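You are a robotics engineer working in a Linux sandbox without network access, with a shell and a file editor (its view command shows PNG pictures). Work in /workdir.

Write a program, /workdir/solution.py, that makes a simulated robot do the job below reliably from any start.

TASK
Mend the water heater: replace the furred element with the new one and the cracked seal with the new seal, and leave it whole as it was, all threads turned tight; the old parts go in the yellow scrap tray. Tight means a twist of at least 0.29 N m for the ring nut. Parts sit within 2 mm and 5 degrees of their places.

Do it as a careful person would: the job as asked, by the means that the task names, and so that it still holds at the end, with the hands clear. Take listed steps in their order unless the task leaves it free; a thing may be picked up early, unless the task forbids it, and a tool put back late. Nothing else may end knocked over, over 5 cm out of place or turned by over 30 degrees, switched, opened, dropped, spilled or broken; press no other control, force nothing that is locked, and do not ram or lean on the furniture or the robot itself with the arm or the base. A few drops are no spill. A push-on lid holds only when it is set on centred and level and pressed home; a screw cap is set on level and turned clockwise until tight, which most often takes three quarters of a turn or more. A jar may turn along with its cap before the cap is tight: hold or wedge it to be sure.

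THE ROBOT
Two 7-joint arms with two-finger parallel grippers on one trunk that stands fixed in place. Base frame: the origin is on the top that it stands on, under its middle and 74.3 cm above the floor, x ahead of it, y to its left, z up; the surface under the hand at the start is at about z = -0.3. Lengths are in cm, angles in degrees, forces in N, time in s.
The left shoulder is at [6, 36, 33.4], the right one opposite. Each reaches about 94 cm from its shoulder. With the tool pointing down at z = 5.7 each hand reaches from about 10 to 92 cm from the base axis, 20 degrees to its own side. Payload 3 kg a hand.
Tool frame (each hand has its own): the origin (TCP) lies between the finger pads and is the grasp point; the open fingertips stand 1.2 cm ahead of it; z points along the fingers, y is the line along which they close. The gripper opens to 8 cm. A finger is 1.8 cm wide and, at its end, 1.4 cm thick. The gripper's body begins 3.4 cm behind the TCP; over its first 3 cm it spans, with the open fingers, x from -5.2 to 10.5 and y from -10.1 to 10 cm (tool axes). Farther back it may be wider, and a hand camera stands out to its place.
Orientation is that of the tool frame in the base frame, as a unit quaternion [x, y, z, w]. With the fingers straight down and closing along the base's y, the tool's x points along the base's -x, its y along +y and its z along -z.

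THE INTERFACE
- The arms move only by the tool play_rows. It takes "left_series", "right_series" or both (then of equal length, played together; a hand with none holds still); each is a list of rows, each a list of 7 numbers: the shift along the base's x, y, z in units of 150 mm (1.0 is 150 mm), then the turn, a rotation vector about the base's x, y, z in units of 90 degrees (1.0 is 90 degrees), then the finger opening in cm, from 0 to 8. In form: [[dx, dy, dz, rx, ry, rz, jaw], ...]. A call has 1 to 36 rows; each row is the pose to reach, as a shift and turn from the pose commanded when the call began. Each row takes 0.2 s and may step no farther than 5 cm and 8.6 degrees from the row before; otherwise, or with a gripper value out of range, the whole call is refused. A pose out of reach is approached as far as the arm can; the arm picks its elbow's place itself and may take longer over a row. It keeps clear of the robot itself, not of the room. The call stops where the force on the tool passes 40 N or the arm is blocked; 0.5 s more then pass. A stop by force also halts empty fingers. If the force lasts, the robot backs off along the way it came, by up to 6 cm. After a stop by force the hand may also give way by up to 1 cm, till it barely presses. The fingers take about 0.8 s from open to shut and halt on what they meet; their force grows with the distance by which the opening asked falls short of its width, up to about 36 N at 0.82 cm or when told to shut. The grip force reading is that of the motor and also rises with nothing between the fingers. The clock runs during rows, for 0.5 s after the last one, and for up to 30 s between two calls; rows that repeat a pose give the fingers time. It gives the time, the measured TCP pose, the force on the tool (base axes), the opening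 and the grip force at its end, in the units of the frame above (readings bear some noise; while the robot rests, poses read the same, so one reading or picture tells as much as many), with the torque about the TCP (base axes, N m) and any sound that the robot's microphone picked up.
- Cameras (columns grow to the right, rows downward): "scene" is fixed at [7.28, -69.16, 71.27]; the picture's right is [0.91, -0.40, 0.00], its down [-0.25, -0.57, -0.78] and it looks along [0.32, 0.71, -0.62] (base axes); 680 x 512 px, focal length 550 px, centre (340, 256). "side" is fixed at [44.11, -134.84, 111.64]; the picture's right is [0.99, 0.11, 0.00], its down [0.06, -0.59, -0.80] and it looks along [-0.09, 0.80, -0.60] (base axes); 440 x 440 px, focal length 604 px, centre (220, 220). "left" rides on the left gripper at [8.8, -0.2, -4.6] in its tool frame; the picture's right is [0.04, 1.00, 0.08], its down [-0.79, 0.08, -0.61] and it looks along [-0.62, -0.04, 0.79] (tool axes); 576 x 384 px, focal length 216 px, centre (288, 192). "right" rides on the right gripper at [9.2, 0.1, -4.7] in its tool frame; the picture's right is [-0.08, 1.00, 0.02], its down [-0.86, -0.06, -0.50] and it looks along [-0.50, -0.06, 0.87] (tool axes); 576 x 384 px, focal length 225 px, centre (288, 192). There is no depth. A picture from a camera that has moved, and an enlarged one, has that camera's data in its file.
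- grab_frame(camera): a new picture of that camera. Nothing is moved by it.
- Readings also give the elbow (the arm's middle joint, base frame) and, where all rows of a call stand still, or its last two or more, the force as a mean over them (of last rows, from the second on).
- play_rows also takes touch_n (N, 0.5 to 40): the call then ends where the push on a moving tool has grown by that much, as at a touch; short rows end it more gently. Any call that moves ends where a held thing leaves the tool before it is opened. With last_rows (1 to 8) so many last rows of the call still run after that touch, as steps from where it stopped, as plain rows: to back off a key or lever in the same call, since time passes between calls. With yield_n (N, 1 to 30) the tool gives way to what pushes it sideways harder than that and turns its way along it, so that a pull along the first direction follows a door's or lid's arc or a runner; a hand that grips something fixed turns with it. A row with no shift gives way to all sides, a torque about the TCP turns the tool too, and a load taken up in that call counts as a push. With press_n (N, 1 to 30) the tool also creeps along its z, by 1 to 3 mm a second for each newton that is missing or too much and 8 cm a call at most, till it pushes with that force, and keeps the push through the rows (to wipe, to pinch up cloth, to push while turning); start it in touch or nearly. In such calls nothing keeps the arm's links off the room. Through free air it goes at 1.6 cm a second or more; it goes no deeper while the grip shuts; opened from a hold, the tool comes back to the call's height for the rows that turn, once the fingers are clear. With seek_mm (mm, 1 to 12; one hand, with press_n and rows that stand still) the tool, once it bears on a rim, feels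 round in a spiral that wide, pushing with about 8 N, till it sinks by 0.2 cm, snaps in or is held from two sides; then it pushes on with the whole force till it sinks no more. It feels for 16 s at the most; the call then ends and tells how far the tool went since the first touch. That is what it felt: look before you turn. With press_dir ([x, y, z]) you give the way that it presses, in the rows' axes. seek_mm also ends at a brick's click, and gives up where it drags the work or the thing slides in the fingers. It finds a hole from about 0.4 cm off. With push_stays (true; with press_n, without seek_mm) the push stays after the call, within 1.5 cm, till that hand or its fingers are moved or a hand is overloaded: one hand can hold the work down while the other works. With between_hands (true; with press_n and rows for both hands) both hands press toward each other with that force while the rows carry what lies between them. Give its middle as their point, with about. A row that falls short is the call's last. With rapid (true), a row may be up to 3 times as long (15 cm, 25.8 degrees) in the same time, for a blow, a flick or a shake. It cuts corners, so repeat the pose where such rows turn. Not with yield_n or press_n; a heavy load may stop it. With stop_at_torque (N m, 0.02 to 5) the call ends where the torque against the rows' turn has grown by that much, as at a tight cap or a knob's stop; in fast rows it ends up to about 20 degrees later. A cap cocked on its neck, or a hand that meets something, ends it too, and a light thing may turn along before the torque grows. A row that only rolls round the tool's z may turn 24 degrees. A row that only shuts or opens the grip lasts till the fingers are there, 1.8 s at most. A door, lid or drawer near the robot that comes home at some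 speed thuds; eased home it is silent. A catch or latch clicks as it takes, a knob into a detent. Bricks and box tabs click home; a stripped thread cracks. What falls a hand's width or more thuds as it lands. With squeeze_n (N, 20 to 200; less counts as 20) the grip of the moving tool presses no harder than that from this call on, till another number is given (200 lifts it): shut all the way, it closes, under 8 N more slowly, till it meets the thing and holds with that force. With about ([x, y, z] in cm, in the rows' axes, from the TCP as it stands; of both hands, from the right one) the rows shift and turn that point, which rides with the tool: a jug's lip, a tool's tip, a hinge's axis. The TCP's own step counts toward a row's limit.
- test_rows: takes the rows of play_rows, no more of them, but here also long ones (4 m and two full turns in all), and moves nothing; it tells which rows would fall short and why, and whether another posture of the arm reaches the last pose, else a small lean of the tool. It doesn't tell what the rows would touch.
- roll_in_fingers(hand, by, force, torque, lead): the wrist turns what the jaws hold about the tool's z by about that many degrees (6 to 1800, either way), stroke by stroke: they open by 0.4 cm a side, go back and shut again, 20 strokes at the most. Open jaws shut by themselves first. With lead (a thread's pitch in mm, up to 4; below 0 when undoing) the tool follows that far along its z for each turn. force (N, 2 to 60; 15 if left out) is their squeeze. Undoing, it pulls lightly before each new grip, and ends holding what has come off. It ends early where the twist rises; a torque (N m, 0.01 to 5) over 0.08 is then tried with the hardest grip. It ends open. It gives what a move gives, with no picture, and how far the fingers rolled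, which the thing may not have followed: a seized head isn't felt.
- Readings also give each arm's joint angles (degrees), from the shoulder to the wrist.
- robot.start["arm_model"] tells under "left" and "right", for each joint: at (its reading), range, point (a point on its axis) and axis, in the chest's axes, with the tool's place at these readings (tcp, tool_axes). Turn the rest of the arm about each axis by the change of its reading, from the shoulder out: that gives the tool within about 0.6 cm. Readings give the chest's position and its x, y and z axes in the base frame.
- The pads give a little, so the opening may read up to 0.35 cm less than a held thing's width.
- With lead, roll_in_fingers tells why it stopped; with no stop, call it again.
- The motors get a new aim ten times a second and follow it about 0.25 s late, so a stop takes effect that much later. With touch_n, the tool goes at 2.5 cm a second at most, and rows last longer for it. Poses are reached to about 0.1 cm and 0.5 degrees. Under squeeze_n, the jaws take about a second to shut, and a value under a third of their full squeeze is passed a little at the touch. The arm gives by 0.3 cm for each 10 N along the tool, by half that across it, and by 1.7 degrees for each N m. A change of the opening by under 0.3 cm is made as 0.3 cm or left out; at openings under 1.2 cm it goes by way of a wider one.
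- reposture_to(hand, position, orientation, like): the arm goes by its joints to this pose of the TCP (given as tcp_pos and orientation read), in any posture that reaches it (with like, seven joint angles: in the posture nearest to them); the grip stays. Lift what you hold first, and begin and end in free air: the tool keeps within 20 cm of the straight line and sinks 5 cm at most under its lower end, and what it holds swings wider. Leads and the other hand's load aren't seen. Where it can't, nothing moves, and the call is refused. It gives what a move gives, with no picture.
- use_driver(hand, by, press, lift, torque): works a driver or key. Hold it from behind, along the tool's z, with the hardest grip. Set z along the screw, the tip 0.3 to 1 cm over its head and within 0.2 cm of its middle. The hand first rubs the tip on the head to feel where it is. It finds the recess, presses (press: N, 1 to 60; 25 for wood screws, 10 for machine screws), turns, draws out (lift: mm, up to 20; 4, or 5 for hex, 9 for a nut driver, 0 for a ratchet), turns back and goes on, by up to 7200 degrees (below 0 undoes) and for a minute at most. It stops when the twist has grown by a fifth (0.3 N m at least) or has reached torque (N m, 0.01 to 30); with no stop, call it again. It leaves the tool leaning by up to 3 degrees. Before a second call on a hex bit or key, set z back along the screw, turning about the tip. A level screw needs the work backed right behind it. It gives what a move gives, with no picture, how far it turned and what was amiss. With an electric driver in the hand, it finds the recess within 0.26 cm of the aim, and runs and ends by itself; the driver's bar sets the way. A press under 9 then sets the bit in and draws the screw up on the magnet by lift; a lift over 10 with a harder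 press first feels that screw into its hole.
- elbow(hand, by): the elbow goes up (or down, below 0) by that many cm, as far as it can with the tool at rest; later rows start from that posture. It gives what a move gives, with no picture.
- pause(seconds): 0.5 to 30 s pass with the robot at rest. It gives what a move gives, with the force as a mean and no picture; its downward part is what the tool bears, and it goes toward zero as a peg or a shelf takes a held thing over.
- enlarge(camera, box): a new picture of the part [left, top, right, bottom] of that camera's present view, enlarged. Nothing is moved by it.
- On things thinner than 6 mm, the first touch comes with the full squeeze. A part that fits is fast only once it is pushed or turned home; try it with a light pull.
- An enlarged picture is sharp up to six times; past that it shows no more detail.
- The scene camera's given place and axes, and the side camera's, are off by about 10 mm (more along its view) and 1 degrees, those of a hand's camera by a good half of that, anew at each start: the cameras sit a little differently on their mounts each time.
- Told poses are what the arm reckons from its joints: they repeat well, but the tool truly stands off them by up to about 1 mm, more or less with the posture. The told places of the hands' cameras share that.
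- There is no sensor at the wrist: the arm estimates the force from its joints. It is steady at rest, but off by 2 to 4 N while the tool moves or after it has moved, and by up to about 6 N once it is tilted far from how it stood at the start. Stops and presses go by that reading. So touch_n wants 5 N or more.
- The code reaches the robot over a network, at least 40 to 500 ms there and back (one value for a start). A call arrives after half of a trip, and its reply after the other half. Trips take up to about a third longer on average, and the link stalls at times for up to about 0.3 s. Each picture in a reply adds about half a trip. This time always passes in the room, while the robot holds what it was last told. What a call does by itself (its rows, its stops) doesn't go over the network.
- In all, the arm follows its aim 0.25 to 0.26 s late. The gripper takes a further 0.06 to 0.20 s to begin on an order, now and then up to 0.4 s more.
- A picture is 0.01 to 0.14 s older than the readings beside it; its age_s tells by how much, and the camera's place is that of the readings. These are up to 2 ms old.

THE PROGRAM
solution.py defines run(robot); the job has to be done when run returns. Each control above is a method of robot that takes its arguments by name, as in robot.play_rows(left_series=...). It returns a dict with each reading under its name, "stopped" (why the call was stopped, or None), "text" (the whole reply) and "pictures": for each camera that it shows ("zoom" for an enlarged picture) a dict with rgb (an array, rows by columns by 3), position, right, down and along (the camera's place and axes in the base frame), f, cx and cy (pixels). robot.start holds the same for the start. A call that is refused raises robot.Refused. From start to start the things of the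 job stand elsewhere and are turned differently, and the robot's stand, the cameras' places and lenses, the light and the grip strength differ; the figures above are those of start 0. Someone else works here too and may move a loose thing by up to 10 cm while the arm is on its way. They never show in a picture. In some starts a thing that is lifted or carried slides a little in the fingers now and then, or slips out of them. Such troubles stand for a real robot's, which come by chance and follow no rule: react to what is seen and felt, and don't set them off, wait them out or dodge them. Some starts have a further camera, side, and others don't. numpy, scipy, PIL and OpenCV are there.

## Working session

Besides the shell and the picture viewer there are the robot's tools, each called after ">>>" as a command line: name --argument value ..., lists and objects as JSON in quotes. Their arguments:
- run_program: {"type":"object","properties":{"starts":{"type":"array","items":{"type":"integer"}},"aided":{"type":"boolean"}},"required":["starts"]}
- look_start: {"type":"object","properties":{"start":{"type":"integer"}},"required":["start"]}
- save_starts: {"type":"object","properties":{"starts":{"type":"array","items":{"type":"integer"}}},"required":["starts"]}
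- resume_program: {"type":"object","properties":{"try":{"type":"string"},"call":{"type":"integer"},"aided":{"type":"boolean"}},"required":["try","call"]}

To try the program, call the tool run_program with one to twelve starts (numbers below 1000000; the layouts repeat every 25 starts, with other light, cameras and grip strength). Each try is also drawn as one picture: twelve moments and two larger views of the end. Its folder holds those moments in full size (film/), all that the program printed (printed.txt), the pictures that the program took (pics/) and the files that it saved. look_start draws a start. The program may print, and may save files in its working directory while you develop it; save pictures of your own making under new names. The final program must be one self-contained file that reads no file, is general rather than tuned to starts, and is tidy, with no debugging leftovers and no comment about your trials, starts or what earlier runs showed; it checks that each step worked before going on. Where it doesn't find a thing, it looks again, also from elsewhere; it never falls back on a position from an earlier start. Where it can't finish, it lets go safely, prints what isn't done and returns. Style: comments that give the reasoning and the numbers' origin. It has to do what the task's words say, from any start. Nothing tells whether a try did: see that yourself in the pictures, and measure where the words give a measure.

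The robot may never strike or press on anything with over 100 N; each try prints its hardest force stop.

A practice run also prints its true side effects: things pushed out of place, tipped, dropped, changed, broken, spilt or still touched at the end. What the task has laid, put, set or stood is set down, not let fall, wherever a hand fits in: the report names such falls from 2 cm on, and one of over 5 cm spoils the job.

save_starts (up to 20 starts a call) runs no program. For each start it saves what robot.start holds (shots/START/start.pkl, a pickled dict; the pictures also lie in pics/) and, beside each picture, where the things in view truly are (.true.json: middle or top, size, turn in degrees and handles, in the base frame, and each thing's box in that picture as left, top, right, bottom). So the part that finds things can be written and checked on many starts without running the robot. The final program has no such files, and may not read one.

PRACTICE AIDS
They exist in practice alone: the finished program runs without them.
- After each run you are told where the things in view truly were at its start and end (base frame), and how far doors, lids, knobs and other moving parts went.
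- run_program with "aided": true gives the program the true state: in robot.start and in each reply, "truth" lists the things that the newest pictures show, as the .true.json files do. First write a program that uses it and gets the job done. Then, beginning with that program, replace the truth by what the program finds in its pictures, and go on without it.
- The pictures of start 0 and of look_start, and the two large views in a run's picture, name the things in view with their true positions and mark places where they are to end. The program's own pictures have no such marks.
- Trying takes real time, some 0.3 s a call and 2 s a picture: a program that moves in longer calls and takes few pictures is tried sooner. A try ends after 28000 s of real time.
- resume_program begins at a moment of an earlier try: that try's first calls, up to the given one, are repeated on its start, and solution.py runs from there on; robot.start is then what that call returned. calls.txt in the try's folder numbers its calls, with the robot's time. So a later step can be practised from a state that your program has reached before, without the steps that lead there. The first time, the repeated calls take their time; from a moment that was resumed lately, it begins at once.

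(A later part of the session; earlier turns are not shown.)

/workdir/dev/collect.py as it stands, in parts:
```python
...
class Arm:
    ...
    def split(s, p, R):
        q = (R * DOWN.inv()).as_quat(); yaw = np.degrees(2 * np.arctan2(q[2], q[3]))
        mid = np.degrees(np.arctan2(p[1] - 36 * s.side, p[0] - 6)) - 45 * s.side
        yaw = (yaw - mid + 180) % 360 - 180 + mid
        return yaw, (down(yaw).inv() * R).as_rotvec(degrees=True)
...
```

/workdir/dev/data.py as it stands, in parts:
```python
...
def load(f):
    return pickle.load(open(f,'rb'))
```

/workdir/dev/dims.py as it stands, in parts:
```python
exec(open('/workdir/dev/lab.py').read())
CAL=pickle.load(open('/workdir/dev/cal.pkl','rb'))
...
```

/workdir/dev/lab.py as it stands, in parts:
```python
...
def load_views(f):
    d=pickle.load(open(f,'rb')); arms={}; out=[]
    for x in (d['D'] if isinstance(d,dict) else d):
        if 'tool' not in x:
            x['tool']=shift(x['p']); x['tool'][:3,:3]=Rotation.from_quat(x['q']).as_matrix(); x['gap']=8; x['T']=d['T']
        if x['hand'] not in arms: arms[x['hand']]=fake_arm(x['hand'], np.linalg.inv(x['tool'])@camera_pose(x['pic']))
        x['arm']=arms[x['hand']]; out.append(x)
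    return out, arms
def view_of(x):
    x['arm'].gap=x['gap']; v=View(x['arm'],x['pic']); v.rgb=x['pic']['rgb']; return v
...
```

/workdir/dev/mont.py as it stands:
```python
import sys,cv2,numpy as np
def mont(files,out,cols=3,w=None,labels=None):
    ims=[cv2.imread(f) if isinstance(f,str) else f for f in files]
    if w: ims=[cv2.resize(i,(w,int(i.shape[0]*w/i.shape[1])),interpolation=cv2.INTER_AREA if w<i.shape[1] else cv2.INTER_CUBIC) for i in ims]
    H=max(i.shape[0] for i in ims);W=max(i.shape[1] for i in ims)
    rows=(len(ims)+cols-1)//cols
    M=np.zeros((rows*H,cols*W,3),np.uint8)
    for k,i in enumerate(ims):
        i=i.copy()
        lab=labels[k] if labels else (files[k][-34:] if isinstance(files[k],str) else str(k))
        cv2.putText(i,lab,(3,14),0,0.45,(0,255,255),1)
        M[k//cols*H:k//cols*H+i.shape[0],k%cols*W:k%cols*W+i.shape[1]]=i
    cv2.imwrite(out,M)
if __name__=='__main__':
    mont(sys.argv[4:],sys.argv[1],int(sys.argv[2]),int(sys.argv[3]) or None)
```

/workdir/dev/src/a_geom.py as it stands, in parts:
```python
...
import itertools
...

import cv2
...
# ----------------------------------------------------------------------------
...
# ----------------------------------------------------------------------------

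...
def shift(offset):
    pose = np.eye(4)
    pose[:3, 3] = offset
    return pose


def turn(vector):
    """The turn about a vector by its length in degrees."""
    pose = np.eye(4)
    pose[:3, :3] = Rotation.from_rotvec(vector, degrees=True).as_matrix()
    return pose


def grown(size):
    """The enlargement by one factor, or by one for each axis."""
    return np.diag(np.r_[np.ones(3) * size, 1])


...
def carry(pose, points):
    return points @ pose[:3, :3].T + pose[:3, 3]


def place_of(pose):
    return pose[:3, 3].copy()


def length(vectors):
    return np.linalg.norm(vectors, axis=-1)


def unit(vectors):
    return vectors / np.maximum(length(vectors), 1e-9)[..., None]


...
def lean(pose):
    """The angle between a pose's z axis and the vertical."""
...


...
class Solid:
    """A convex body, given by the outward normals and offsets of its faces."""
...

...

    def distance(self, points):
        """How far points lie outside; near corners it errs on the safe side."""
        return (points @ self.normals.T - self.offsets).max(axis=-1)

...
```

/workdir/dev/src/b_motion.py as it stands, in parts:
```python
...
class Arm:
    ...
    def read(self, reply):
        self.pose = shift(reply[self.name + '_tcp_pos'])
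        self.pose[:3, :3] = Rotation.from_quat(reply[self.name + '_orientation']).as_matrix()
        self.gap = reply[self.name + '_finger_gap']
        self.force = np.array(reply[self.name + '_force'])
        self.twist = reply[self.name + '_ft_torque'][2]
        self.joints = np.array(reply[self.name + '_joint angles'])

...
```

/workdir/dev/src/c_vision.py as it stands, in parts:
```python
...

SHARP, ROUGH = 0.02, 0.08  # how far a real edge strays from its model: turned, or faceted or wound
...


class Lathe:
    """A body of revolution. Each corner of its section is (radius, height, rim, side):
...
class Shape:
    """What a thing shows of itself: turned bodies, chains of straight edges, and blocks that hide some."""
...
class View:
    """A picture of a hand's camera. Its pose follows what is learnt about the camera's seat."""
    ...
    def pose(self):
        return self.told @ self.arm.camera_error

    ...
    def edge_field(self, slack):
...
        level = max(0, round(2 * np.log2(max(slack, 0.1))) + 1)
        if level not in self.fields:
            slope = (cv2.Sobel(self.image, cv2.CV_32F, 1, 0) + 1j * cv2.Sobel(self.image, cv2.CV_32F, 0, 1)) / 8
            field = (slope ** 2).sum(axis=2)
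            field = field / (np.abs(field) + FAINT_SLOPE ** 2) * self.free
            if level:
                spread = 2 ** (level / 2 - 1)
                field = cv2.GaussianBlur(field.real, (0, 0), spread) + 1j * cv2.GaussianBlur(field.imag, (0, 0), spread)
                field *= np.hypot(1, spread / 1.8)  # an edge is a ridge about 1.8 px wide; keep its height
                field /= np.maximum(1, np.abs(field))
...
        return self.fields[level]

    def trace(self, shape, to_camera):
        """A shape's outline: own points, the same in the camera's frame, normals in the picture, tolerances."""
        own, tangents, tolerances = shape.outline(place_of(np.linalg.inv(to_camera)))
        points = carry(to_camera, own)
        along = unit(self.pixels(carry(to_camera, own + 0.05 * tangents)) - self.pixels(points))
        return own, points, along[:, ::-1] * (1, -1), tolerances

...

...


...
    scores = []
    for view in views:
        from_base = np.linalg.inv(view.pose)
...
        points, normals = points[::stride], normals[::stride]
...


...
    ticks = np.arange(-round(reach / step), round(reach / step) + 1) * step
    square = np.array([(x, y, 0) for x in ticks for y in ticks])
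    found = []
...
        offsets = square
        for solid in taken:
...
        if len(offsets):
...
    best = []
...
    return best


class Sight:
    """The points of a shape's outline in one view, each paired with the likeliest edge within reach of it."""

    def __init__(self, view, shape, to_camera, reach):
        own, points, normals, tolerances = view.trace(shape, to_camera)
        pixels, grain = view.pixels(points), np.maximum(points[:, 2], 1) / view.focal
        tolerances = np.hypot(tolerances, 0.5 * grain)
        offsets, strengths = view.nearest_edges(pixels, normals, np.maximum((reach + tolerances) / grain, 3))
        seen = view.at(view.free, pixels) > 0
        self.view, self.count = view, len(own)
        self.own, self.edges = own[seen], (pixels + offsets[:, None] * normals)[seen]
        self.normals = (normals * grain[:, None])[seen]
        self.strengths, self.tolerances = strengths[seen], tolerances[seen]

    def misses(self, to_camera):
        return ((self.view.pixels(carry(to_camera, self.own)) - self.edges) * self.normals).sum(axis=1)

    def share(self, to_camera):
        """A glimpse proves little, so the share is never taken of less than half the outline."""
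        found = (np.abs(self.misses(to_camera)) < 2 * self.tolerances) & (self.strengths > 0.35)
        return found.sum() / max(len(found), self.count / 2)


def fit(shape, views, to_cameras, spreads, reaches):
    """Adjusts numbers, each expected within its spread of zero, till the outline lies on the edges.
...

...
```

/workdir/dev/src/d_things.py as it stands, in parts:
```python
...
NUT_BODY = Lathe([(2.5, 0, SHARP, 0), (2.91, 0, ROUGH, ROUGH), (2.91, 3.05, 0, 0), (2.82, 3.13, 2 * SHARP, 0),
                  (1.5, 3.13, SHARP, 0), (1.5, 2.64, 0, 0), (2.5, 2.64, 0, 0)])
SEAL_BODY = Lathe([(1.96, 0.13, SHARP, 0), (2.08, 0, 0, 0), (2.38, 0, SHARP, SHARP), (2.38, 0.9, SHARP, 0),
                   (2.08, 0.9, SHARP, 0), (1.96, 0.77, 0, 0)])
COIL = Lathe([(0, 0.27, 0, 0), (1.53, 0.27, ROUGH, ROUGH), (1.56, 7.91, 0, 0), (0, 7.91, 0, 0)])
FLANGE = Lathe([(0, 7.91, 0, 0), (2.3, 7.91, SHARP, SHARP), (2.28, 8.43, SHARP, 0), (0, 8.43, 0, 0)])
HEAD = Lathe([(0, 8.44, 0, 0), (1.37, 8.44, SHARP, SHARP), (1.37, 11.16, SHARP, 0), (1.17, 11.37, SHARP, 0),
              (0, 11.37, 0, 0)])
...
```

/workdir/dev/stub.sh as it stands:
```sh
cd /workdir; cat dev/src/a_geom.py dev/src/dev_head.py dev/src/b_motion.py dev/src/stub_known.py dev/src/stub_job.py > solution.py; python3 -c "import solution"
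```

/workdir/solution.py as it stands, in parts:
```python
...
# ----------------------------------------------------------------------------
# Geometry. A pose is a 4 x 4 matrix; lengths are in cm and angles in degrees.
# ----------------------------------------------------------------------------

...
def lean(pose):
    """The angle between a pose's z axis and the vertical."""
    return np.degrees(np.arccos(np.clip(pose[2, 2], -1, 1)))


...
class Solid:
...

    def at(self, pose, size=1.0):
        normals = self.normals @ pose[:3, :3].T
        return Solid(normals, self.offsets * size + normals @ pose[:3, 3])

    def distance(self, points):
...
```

View /tmp/m.png

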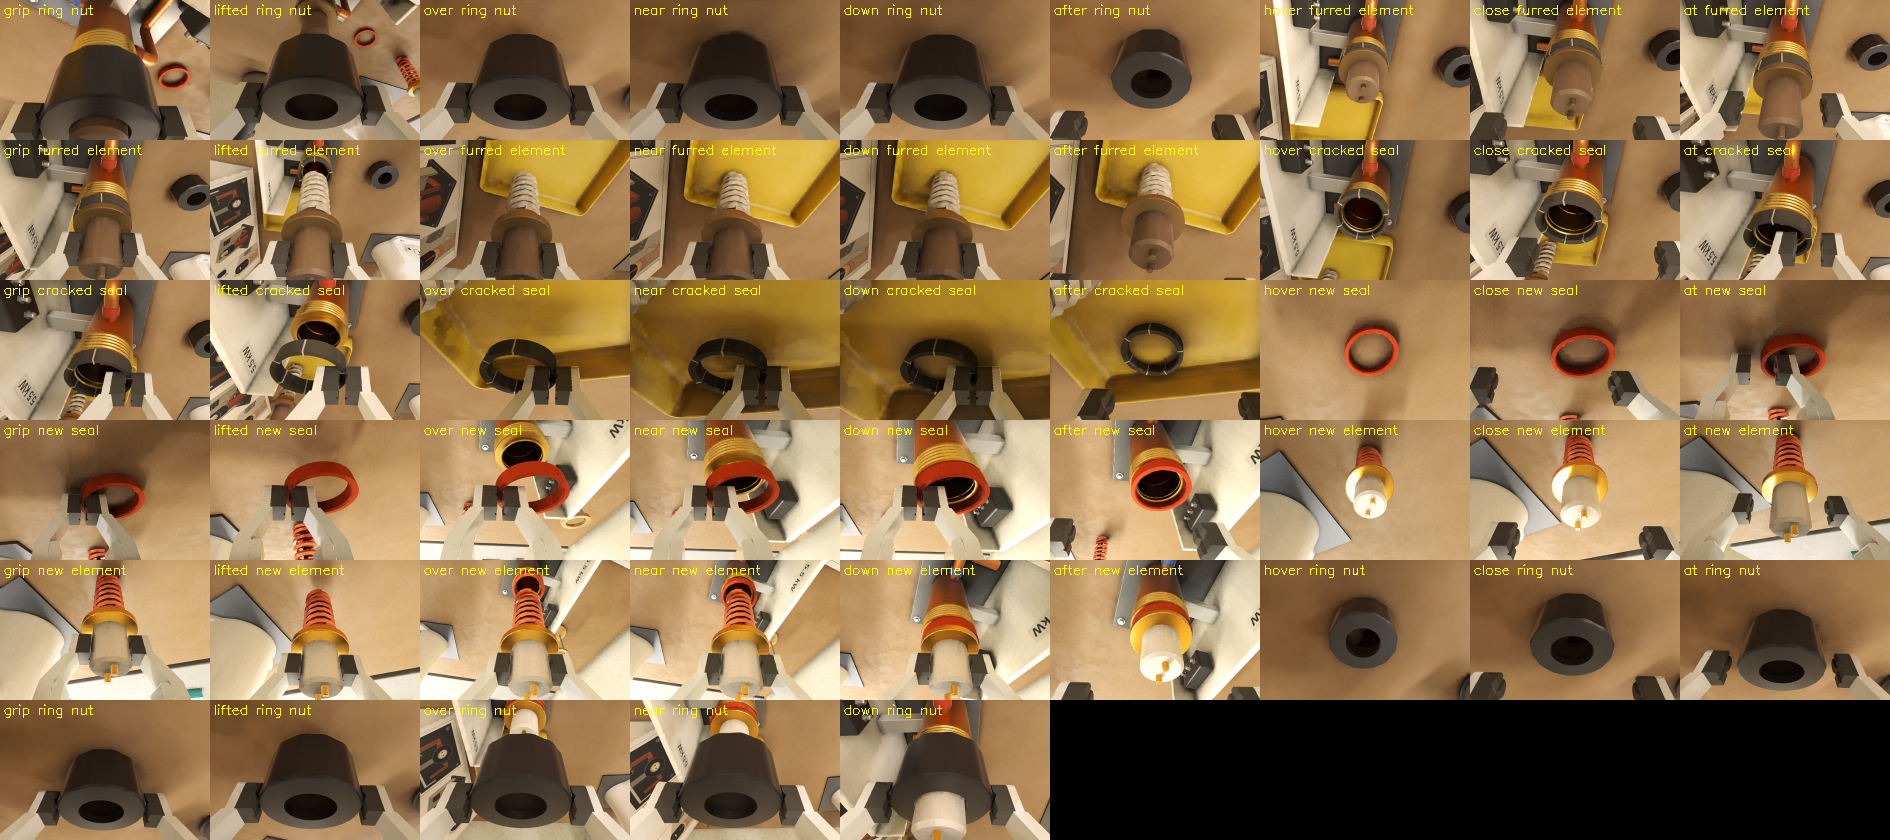

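```bash
cd /workdir && python3 - <<'E'
p='dev/src/a_geom.py'; s=open(p).read()
s=s.replace('import itertools\n','import heapq\nimport itertools\nfrom collections import namedtuple\n')
s=s.replace('''    def at(self, pose, size=1.0):
        normals = self.normals @ pose[:3, :3].T
        return Solid(normals, self.offsets * size + normals @ pose[:3, 3])
''','''    def at(self, frame):
        normals = self.normals @ np.linalg.inv(frame[:3, :3])
        return Solid(unit(normals), (self.offsets + normals @ frame[:3, 3]) / length(normals))
''')
s=s.replace('''# Geometry. A pose is a 4 x 4 matrix; lengths are in cm and angles in degrees.
''','''# Geometry. Lengths are in cm and angles in degrees. A pose is a 4 x 4 matrix;
# a frame is a pose that also enlarges a thing's model to its true size.
''')
s=s.replace('''    return np.degrees(np.arccos(np.clip(pose[2, 2], -1, 1)))''','''    return np.degrees(np.arctan2(length(pose[:2, 2]), pose[2, 2]))''')
open(p,'w').write(s)

p='dev/src/c_vision.py'; s=open(p).read()
old=s[s.index('def match('):s.index('class Sight')]
new='''def match(shape, frame, views, offsets, slack):
    """For each offset of a frame, how well the shape's edges lie on the views', from 0 to 1."""
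    scores = []
    for view in views:
        from_base = np.linalg.inv(view.pose)
        _, points, normals, _ = view.trace(shape, from_base @ frame)
        stride = len(points) // 100 + 1
        points, normals = points[::stride], normals[::stride]
        x, y, depth = np.float32(points.T)[:, None] + np.float32(from_base[:3, :3] @ offsets.T)[..., None]
        spread = np.float32(view.focal) / np.maximum(depth, 0.5)
        pixels = x * spread + np.float32(view.centre[0]), y * spread + np.float32(view.centre[1])
        field = cv2.remap(view.edge_field(slack * float(spread.mean())), *pixels, cv2.INTER_NEAREST)
        doubled = (normals @ (1, 1j)) ** 2
        agreement = field.reshape(len(offsets), -1) @ np.float32(np.c_[doubled.real, doubled.imag]).ravel()
        seen = cv2.remap(view.free, *pixels, cv2.INTER_NEAREST).sum(axis=1)
        scores.append(agreement / np.maximum(seen, 0.6 * len(points)))
    return np.sort(scores, axis=0)[len(views) // 3:].mean(axis=0)  # one view in three may be blocked


def sweep(shape, frames, views, reach, step, taken=()):
    """Slides each frame over a level square, except into solids that are taken.
    Returns each one at its best place, the best first, without near repeats."""
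    ticks = np.arange(-round(reach / step), round(reach / step) + 1) * step
    square = np.array([(x, y, 0) for x in ticks for y in ticks])
    found = []
    for frame in frames:
        offsets = square
        for solid in taken:
            if solid.distance(place_of(frame)) < 1.5 * reach:
                offsets = offsets[solid.distance(place_of(frame) + offsets + 0.8 * Z) > 0]
        if len(offsets):
            scores = match(shape, frame, views, offsets, step)
            found.append((scores.max(), shift(offsets[scores.argmax()]) @ frame))
    best = []
    for _, frame in sorted(found, key=lambda entry: -entry[0])[:100]:
        if all(length((frame - other)[:3, 3]) > 2 or length((frame - other)[:3, 1]) > 0.5 for other in best):
            best.append(frame)
    return best


'''
s=s.replace(old,new)
s=s.replace('''        """For each pixel, how surely an edge runs within slack pixels (the modulus, under 1)
        and which way (half the argument). Clutter averages out to nothing in it."""''','''        """For each pixel a vector that tells how surely an edge runs within slack pixels (its length,
        under 1) and which way (half its angle). Clutter averages out to nothing in it."""''')
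s=s.replace("self.fields[level] = field.astype(np.complex64)","self.fields[level] = np.float32(np.dstack([field.real, field.imag]))")
s=s.replace('''FAINT_SLOPE = 4.0  # grey levels a pixel; grain and the mottling of the bench stay below it


''','')
s=s.replace('''turned, or faceted or wound
''','''turned, or faceted or wound
FAINT_SLOPE = 4.0          # grey levels a pixel; grain and the mottling of the bench stay below it
''')
s=s.replace('''def match(''','''def look(arm, points=None):
    """A new picture from a hand's camera, enlarged round the points if any are given."""
    if points is None:
        return View(arm, arm.robot.grab_frame(camera=arm.name)['pictures'][arm.name])
    lens = arm.robot.start['pictures'][arm.name]
    whole = np.array(lens['rgb'].shape[1::-1])
    points = carry(np.linalg.inv(arm.pose @ arm.mount @ arm.camera_error), points)
    pixels = (lens['cx'], lens['cy']) + lens['f'] * points[:, :2] / np.maximum(points[:, 2:], 1)
    half = whole / 2 * np.clip((1.3 * np.ptp(pixels, axis=0) / whole).max(), 1 / 5, 0.99)  # sharp up to six times
    middle = np.clip((pixels.min(axis=0) + pixels.max(axis=0)) / 2, half, whole - half)
    box = np.r_[middle - half, middle + half].astype(int).tolist()
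    return View(arm, arm.robot.enlarge(camera=arm.name, box=box)['pictures']['zoom'])


def match(''',1)
s=s.replace('''def nudged(pose, numbers, pivot=0.0):
    """The pose shifted by numbers[:3] and turned by numbers[3:6] about a point on its own axis."""
    middle = carry(pose, pivot * Z)
    return shift(middle + numbers[:3]) @ turn(numbers[3:6]) @ shift(-middle) @ pose''','''def nudged(frame, numbers, pivot=0.0):
    """The frame shifted by numbers[:3] and turned by numbers[3:6] about a point on its own axis."""
    middle = carry(frame, pivot * Z)
    return shift(middle + numbers[:3]) @ turn(numbers[3:6]) @ shift(-middle) @ frame''')
open(p,'w').write(s)
p='dev/lab.py'; s=open(p).read()
s=s.replace("def grown(s): return np.diag(np.r_[np.ones(3)*s,1])\n","")
open(p,'w').write(s)
E
cat > /tmp/t7.py <<'E'
exec(open('/workdir/dev/lab.py').read())
CAL=pickle.load(open('/workdir/dev/cal.pkl','rb'))
SH={'nut':Shape([NUT_BODY]),'element':Shape([COIL,FLANGE,HEAD]),'seal':Shape([SEAL_BODY])}
PIV={'nut':2,'element':9.5,'seal':.5}
R={}; COL={}
for f in sorted(glob.glob('/workdir/runs/027_*/data.pkl')):
    k=int(f.split('start')[1].split('/')[0]); D,arms=load_views(f); C=CAL[k]; s=C['s']
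    for a in arms.values(): a.camera_error=C[a.name]
    prev=None
    for x in D:
        w=x['tag'].split(' ',1)
        if len(w)<2 or w[1] not in x['seen']: continue
        kind=w[1].split()[-1]; t=x['T'][w[1]]; v=view_of(x); pv=PIV[kind]
        F=shift(np.array(t['centre'])-Z*t['size'][2]/2)@turn((t['yaw']+90)*Z)@grown(s); tool=x['tool']; it=np.linalg.inv(tool)
        def run(V,sp,name):
            H=it@F; W=lambda n: tool@nudged(H,n,pv)
            n,q=fit(SH[kind],V,lambda n:[np.linalg.inv(u.pose)@W(n) for u in V],sp,[.6,.4,.3,.2,.1,.1])
            R.setdefault((w[1],name),[]).append(np.r_[n,q[-1],t['tilt']])
        if w[0]=='hover': run([v],[.5,.5,.5,4,4,0],'hover')
        if w[0]=='close': run([prev,v],[.5,.5,.5,4,4,0],'two free'); run([prev,v],[.5,.5,.5,0,0,0],'two level'); run([prev,v],[.5,.5,0,0,0,0],'two z')
        if w[0] in('lifted','over','near'): run([v],[.3,.1,.3,1,5,3 if kind=='seal' else 0],'hand')
        if w[0]=='after': run([v],[.5,.5,.5,4,4,0],'after')
        prev=v
np.set_printoptions(precision=2)
for key in sorted(R):
    A=np.array(R[key]); print('%-30s'%(key,),len(A),'mean',A[:,:5].mean(0),'sd',A[:,:5].std(0),'max',np.abs(A[:,:5]).max(0),'q %.2f %.2f'%(A[:,6].mean(),A[:,6].min()))
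E
python3 /tmp/t7.py
```

```text
('cracked seal', 'after')      11 mean [-0.02 -0.01 -0.01  0.08  0.19] sd [0.07 0.03 0.07 0.18 0.18] max [0.2  0.06 0.13 0.51 0.4 ] q 0.92 0.85
('cracked seal', 'hand')       33 mean [-0.04 -0.01  0.04 -0.42  1.  ] sd [0.07 0.04 0.07 0.4  0.95] max [0.26 0.1  0.23 1.2  3.17] q 0.81 0.53
('cracked seal', 'hover')      11 mean [ 0.04  0.   -0.07 -0.28  1.27] sd [0.03 0.05 0.06 0.19 0.41] max [0.11 0.12 0.17 0.59 2.47] q 0.85 0.78
('cracked seal', 'two free')   11 mean [-0.    0.   -0.01 -0.07  0.15] sd [0.04 0.03 0.06 0.27 0.25] max [0.06 0.07 0.11 0.84 0.65] q 0.88 0.72
('cracked seal', 'two level')  11 mean [-0.01  0.   -0.01  0.    0.  ] sd [0.03 0.03 0.06 0.   0.  ] max [0.08 0.07 0.1  0.   0.  ] q 0.90 0.83
('cracked seal', 'two z')      11 mean [-0.01 -0.    0.    0.    0.  ] sd [0.06 0.03 0.   0.   0.  ] max [0.12 0.07 0.   0.   0.  ] q 0.84 0.69
('furred element', 'after')    11 mean [-0.02 -0.    0.05  0.07  0.01] sd [0.04 0.05 0.04 0.1  0.17] max [0.1  0.1  0.14 0.24 0.3 ] q 0.96 0.92
('furred element', 'hand')     34 mean [-0.01  0.01  0.02  0.06 -0.15] sd [0.04 0.05 0.05 0.25 0.31] max [0.1  0.16 0.12 0.6  0.77] q 0.94 0.91
('furred element', 'hover')    12 mean [ 0.   -0.01  0.02 -0.01  0.27] sd [0.02 0.04 0.06 0.48 0.34] max [0.03 0.12 0.1  1.38 0.93] q 0.89 0.83
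('furred element', 'two free') 12 mean [-0.01 -0.01  0.04 -0.01  0.35] sd [0.03 0.03 0.06 0.49 0.32] max [0.05 0.09 0.13 1.48 1.05] q 0.82 0.77
('furred element', 'two level') 12 mean [-0.01 -0.01  0.03  0.    0.  ] sd [0.03 0.03 0.06 0.   0.  ] max [0.05 0.09 0.12 0.   0.  ] q 0.82 0.72
('furred element', 'two z')    12 mean [ 0.01 -0.01  0.    0.    0.  ] sd [0.04 0.03 0.   0.   0.  ] max [0.08 0.09 0.   0.   0.  ] q 0.78 0.67
('new element', 'after')       7 mean [-0.01  0.03  0.03 -0.14  0.36] sd [0.03 0.03 0.04 0.25 0.23] max [0.05 0.07 0.09 0.5  0.73] q 0.82 0.76
('new element', 'hand')        21 mean [0.01 0.01 0.06 0.08 0.01] sd [0.04 0.03 0.05 0.18 0.28] max [0.07 0.06 0.18 0.33 0.76] q 0.95 0.91
('new element', 'hover')       7 mean [0.02 0.02 0.06 0.02 0.03] sd [0.05 0.03 0.06 0.13 0.16] max [0.12 0.07 0.18 0.21 0.27] q 0.95 0.93
('new element', 'two free')    7 mean [0.02 0.01 0.07 0.02 0.02] sd [0.05 0.03 0.06 0.12 0.15] max [0.12 0.05 0.14 0.19 0.35] q 0.95 0.95
('new element', 'two level')   7 mean [0.02 0.01 0.07 0.   0.  ] sd [0.06 0.03 0.06 0.   0.  ] max [0.12 0.06 0.14 0.   0.  ] q 0.95 0.91
('new element', 'two z')       7 mean [0.06 0.01 0.   0.   0.  ] sd [0.07 0.03 0.   0.   0.  ] max [0.16 0.06 0.   0.   0.  ] q 0.91 0.84
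('new seal', 'after')          7 mean [0.01 0.02 0.03 0.25 0.8 ] sd [0.03 0.03 0.06 1.46 1.48] max [0.08 0.06 0.11 3.   3.07] q 0.92 0.81
('new seal', 'hand')           21 mean [0.02 0.01 0.03 0.02 0.36] sd [0.03 0.04 0.07 0.09 0.28] max [0.09 0.11 0.17 0.22 0.99] q 0.96 0.92
('new seal', 'hover')          7 mean [-0.02  0.    0.04  0.45  0.53] sd [0.04 0.06 0.08 0.88 1.06] max [0.09 0.14 0.17 2.58 3.08] q 0.91 0.76
('new seal', 'two free')       7 mean [-0.03  0.01  0.06  0.28  0.18] sd [0.05 0.06 0.1  0.56 0.86] max [0.11 0.13 0.23 1.55 2.1 ] q 0.91 0.81
('new seal', 'two level')      7 mean [-0.05  0.    0.07  0.    0.  ] sd [0.07 0.06 0.11 0.   0.  ] max [0.21 0.13 0.23 0.   0.  ] q 0.90 0.68
('new seal', 'two z')          7 mean [-0.  0.  0.  0.  0.] sd [0.04 0.07 0.   0.   0.  ] max [0.06 0.12 0.   0.   0.  ] q 0.86 0.44
('ring nut', 'after')          12 mean [-0.05  0.01  0.04  0.03  0.28] sd [0.03 0.04 0.07 0.14 0.26] max [0.1  0.07 0.18 0.27 0.54] q 0.91 0.83
('ring nut', 'hand')           58 mean [-0.04  0.02  0.04  0.01 -0.01] sd [0.04 0.04 0.07 0.12 0.42] max [0.11 0.1  0.19 0.33 1.15] q 0.96 0.85
('ring nut', 'hover')          8 mean [-0.02  0.01  0.06  0.08  0.49] sd [0.05 0.04 0.08 0.18 0.21] max [0.08 0.09 0.2  0.34 0.8 ] q 0.95 0.91
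('ring nut', 'two free')       8 mean [-0.02  0.01  0.06  0.09  0.47] sd [0.06 0.03 0.08 0.12 0.21] max [0.09 0.08 0.21 0.26 0.77] q 0.95 0.91
('ring nut', 'two level')      8 mean [-0.04  0.01  0.08  0.    0.  ] sd [0.05 0.03 0.08 0.   0.  ] max [0.1  0.08 0.24 0.   0.  ] q 0.95 0.92
('ring nut', 'two z')          8 mean [0.02 0.01 0.   0.   0.  ] sd [0.08 0.03 0.   0.   0.  ] max [0.17 0.08 0.   0.   0.  ] q 0.91 0.68
```

```bash
cd /workdir && for k in 101 102 104 105 106 107 108 110 111 112 113; do echo "== $k"; grep -E "stop_at_torque|END" runs/027_start$k/log.txt | sed -e "s/{'stop_at_torque': 0.3}//" | cut -c1-170 | tail -6; done; grep -h "touch_n" runs/027_start105/log.txt | cut -c1-190 | sed -n 5,40p; grep -h "down to" runs/027_*/log.txt | tr -d '\n' | sed 's/  down to//g'
```

```text
== 101
== 102
      t356 r [33.64, 8.7, 13.63] F [-0.7, -2.4, 0.9] T 0.02 gap 5.89 24.1 [ 22  18  35 132 -18  35  78]   []
      t374 r [33.69, 8.69, 13.43] F [1.9, 1.8, 1.2] T 0.03 gap 5.97 23.6 [ 23  18  34 132 -18  35  78]   []
      t392 r [33.66, 8.68, 13.25] F [-1.3, -2.9, 0.6] T 0.11 gap 5.86 23.9 [ 22  18  35 132 -19  34  78]   []
      t411 r [33.74, 8.69, 13.03] F [-0.5, -3.5, 2.8] T 0.09 gap 5.92 24.6 [ 23  19  34 132 -19  35  78]   []
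      t432 r [33.79, 8.67, 12.9] F [3.2, -3.6, -0.3] T 0.08 gap 5.97 24.0 [ 23  19  34 132 -19  34  79]   []
      t445 r [33.71, 8.68, 12.85] F [2.1, -1.2, -0.1] T -0.08 gap 5.8 23.4 [ -6  35  64 129 -48  44 -83]  the torque grew by the amount asked; the []
== 104
      t316 l [33.25, 2.84, 14.74] F [1.9, 3.5, -1.7] T 0.01 gap 6.08 23.7 [  26    0   24  151    0   29 -155]   []
      t333 l [33.31, 2.81, 14.63] F [3.7, 4.7, -0.2] T -0.03 gap 6.2 24.0 [  26    0   25  151    0   29 -155]   []
      t351 l [33.38, 2.77, 14.44] F [8.3, 1.7, -0.4] T -0.01 gap 6.12 24.3 [  25    1   26  151   -1   28 -154]   []
      t373 l [33.45, 2.73, 14.26] F [17.0, -1.0, -1.8] T -0.08 gap 6.0 22.9 [  24    1   26  151   -1   28 -154]   []
      t394 l [32.89, 2.98, 14.08] F [6.5, 7.4, 0.4] T -0.08 gap 6.05 21.0 [  25    1   26  151   -1   28 -154]   []
      t408 l [33.19, 2.95, 14.0] F [0.4, 1.6, 0.4] T -0.58 gap 6.03 20.5 [ 25   1  25 151  -1  28 -28]  the torque grew by the amount asked; the []
== 105
      t329 r [36.13, -3.27, 14.73] F [-1.1, -0.2, 1.1] T 0.07 gap 6.14 41.6 [ 27   2  20 148  -2  30  66]   []
      t348 r [36.12, -3.25, 14.56] F [0.8, -1.4, -0.3] T 0.1 gap 6.06 40.8 [ 26   3  22 148  -2  30  23]  the torque grew by the amount asked; the []
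== 106
== 107
      t354 r [29.25, -3.87, 13.62] F [-4.8, 2.8, 2.3] T 0.08 gap 5.99 44.3 [ 36  -3  18 157   2  26  64]   []
      t372 r [29.27, -3.9, 13.38] F [1.6, 1.5, 0.3] T -0.08 gap 6.02 44.3 [ 33  -2  22 157   2  25  64]   []
      t390 r [29.26, -3.9, 13.13] F [-3.0, 6.3, 0.7] T 0.15 gap 5.86 44.1 [ 32  -2  22 157   3  25  63]   []
      t410 r [29.19, -3.86, 12.97] F [-7.1, 6.1, 1.4] T 0.04 gap 6.02 43.7 [ 30  -2  24 157   1  25  64]   []
      t428 r [29.2, -3.92, 12.79] F [1.4, 2.3, 1.7] T -0.21 gap 5.99 42.9 [ 31  -1  24 157   2  24  35]  the torque grew by the amount asked; the []
== 108
      t352 l [32.18, 0.17, 14.05] F [3.0, -3.6, -0.1] T -0.02 gap 5.81 27.7 [  18    4   35  148   -4   29 -152]   []
      t372 l [32.12, 0.2, 13.87] F [-3.6, 3.5, 1.8] T 0.05 gap 5.81 27.7 [  18    4   36  148   -5   28 -151]   []
      t391 l [32.09, 0.22, 13.65] F [-6.4, 1.8, 2.9] T -0.02 gap 5.66 27.6 [  16    4   37  148   -5   28 -152]   []
      t406 l [32.4, 0.01, 13.64] F [-0.6, 0.0, 0.0] T 0.05 gap 5.81 28.0 [ 28   5  25 148  -4  28  21]  the torque grew by the amount asked; the []
== 110
== 111
      t319 l [36.48, -5.29, 12.52] F [-0.6, 1.0, -1.2] T 0.09 gap 5.45 28.7 [ 31  16  22 134 -11  32  59]  the torque grew by the amount asked; the []
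== 112
      t358 l [33.55, -1.49, 13.0] F [-4.5, 0.7, 1.2] T 0.32 gap 5.42 30.9 [  14   10   38  144  -12   29 -146]   []
      t378 l [33.58, -1.51, 12.85] F [-1.4, -0.2, 2.1] T 0.22 gap 5.55 30.7 [  12   10   40  144  -14   29 -145]   []
      t397 l [33.54, -1.51, 12.66] F [-0.6, 0.7, 2.2] T 0.17 gap 5.58 30.9 [  14   10   38  144  -14   28 -145]   []
      t414 l [33.51, -1.47, 12.43] F [-4.4, 3.8, 3.3] T 0.28 gap 5.42 30.1 [  14   11   38  144  -14   28 -145]   []
      t437 l [33.47, -1.44, 12.23] F [-10.4, 5.5, 0.8] T 0.26 gap 5.55 30.1 [  14   11   38  144  -14   28 -145]   []
      t450 l [33.79, -1.49, 12.25] F [-2.6, 2.0, 1.4] T -0.17 gap 5.58 30.8 [ 40   9  13 144  -3  28  61]  the torque grew by the amount asked; the []
== 113
      t104 r [36.1, -3.22, 14.72] F [-0.3, 0.2, -1.3] T -0.33 gap 6.08 40.7 [  16    3   31  148   -3   30 -153] {'touch_n': 8} the force on the tool changed by as much []
      t122 r [36.08, -3.34, 15.67] F [1.2, 0.9, -1.5] T -0.31 gap 6.16 40.4 [  18    1   30  148   -1   32 -154] {'touch_n': 8}  []
      t134 r [20.09, 2.06, 2.92] F [1.6, -0.4, 1.9] T 0.09 gap 6.16 40.5 [ 28  25  31 148 -52  16 -11] {'touch_n': 6.0} the force on the tool changed by as much []
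      t149 r [36.08, -3.27, 15.11] F [-0.8, -0.6, 0.5] T 0.05 gap 5.95 0.0 [-12   3  59 148  -6  30 -38] {'touch_n': 8}  []
      t164 r [45.53, 19.4, 10.91] F [0.6, -0.7, -2.2] T -0.11 gap 2.89 40.9 [ 19  49  42  94 -40  54 -21] {'touch_n': 6.0} the force on the tool changed by as much []
      t179 r [33.82, -3.33, 13.4] F [-1.1, 0.0, 0.8] T -0.12 gap 1.87 0.1 [-22   7  69 151 -13  28 -31] {'touch_n': 8}  []
      t192 r [36.95, 16.11, 1.78] F [0.2, 0.9, 0.8] T -0.08 gap 0.42 40.7 [ 17  53  43 109 -55  42 -66] {'touch_n': 6.0} the force on the tool changed by as much []
      t223 l [26.4, -18.27, 1.26] F [-5.1, -0.2, 0.3] T 0.16 gap 1.95 0.0 [ 51  39  17 117 -24  27 -19] {'touch_n': 8}  []
      t239 l [33.92, -3.2, 13.62] F [-0.9, 1.8, 2.1] T 0.07 gap 0.44 41.2 [ 32   9  22 141  -7  30 -33] {'touch_n': 6.0} the force on the tool changed by as much []
      t241 l [33.93, -3.23, 13.39] F [-1.4, 2.6, 2.2] T 0.0 gap 0.44 41.1 [ 32  10  22 141  -8  30 -33] {'touch_n': 6.0} the force on the tool changed by as much []
      t255 l [25.94, -32.54, 10.38] F [-1.8, 1.6, 0.6] T -0.12 gap 6.01 0.0 [ 54  48  25  85 -23  52 -34] {'touch_n': 8}  []
      t272 l [36.18, -3.31, 17.79] F [0.7, 0.9, -0.3] T 0.05 gap 2.91 40.8 [ 30   6  23 138  -3  37 -26] {'touch_n': 6.0}  []
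      t274 l [36.14, -3.31, 15.07] F [-1.0, 0.3, -3.1] T -0.04 gap 2.91 40.4 [ 30   9  22 138  -6  34 -24] {'touch_n': 6.0} the force on the tool changed by as much []
      t298 r [20.12, 2.02, 2.97] F [-0.7, -0.5, 0.7] T 0.01 gap 7.98 0.1 [ 51  20  13 152 -26  10 -30] {'touch_n': 8}  []
      t313 r [36.09, -3.3, 14.89] F [-0.9, -1.1, 0.8] T -0.05 gap 6.11 39.0 [ 25   2  22 148  -1  30 -30] {'touch_n': 6.0} the force on the tool changed by as much []
 0.01 0.0 -0.02 0.1 0.12 0.09 0.24 0.31 0.11 -0.16 0.08 0.02 0.03 -0.14 0.1 0.24 -0.09 0.02 -0.04 -0.04 0.32 0.09 -0.01 -0.08 0.03 0.0 0.02 -0.02 0.02 -0.03 0.16 -0.0 0.83 0.8 -0.33 -0.02 0.03 -0.09 0.3 0.28 0.27 -0.01 -0.07 0.03 0.01 0.01 -0.05 0.01 -0.13 -0.03 0.05 -0.27 0.06 0.1 -0.05 -0.04 0.02 0.08 0.05 0.08 0.13
```

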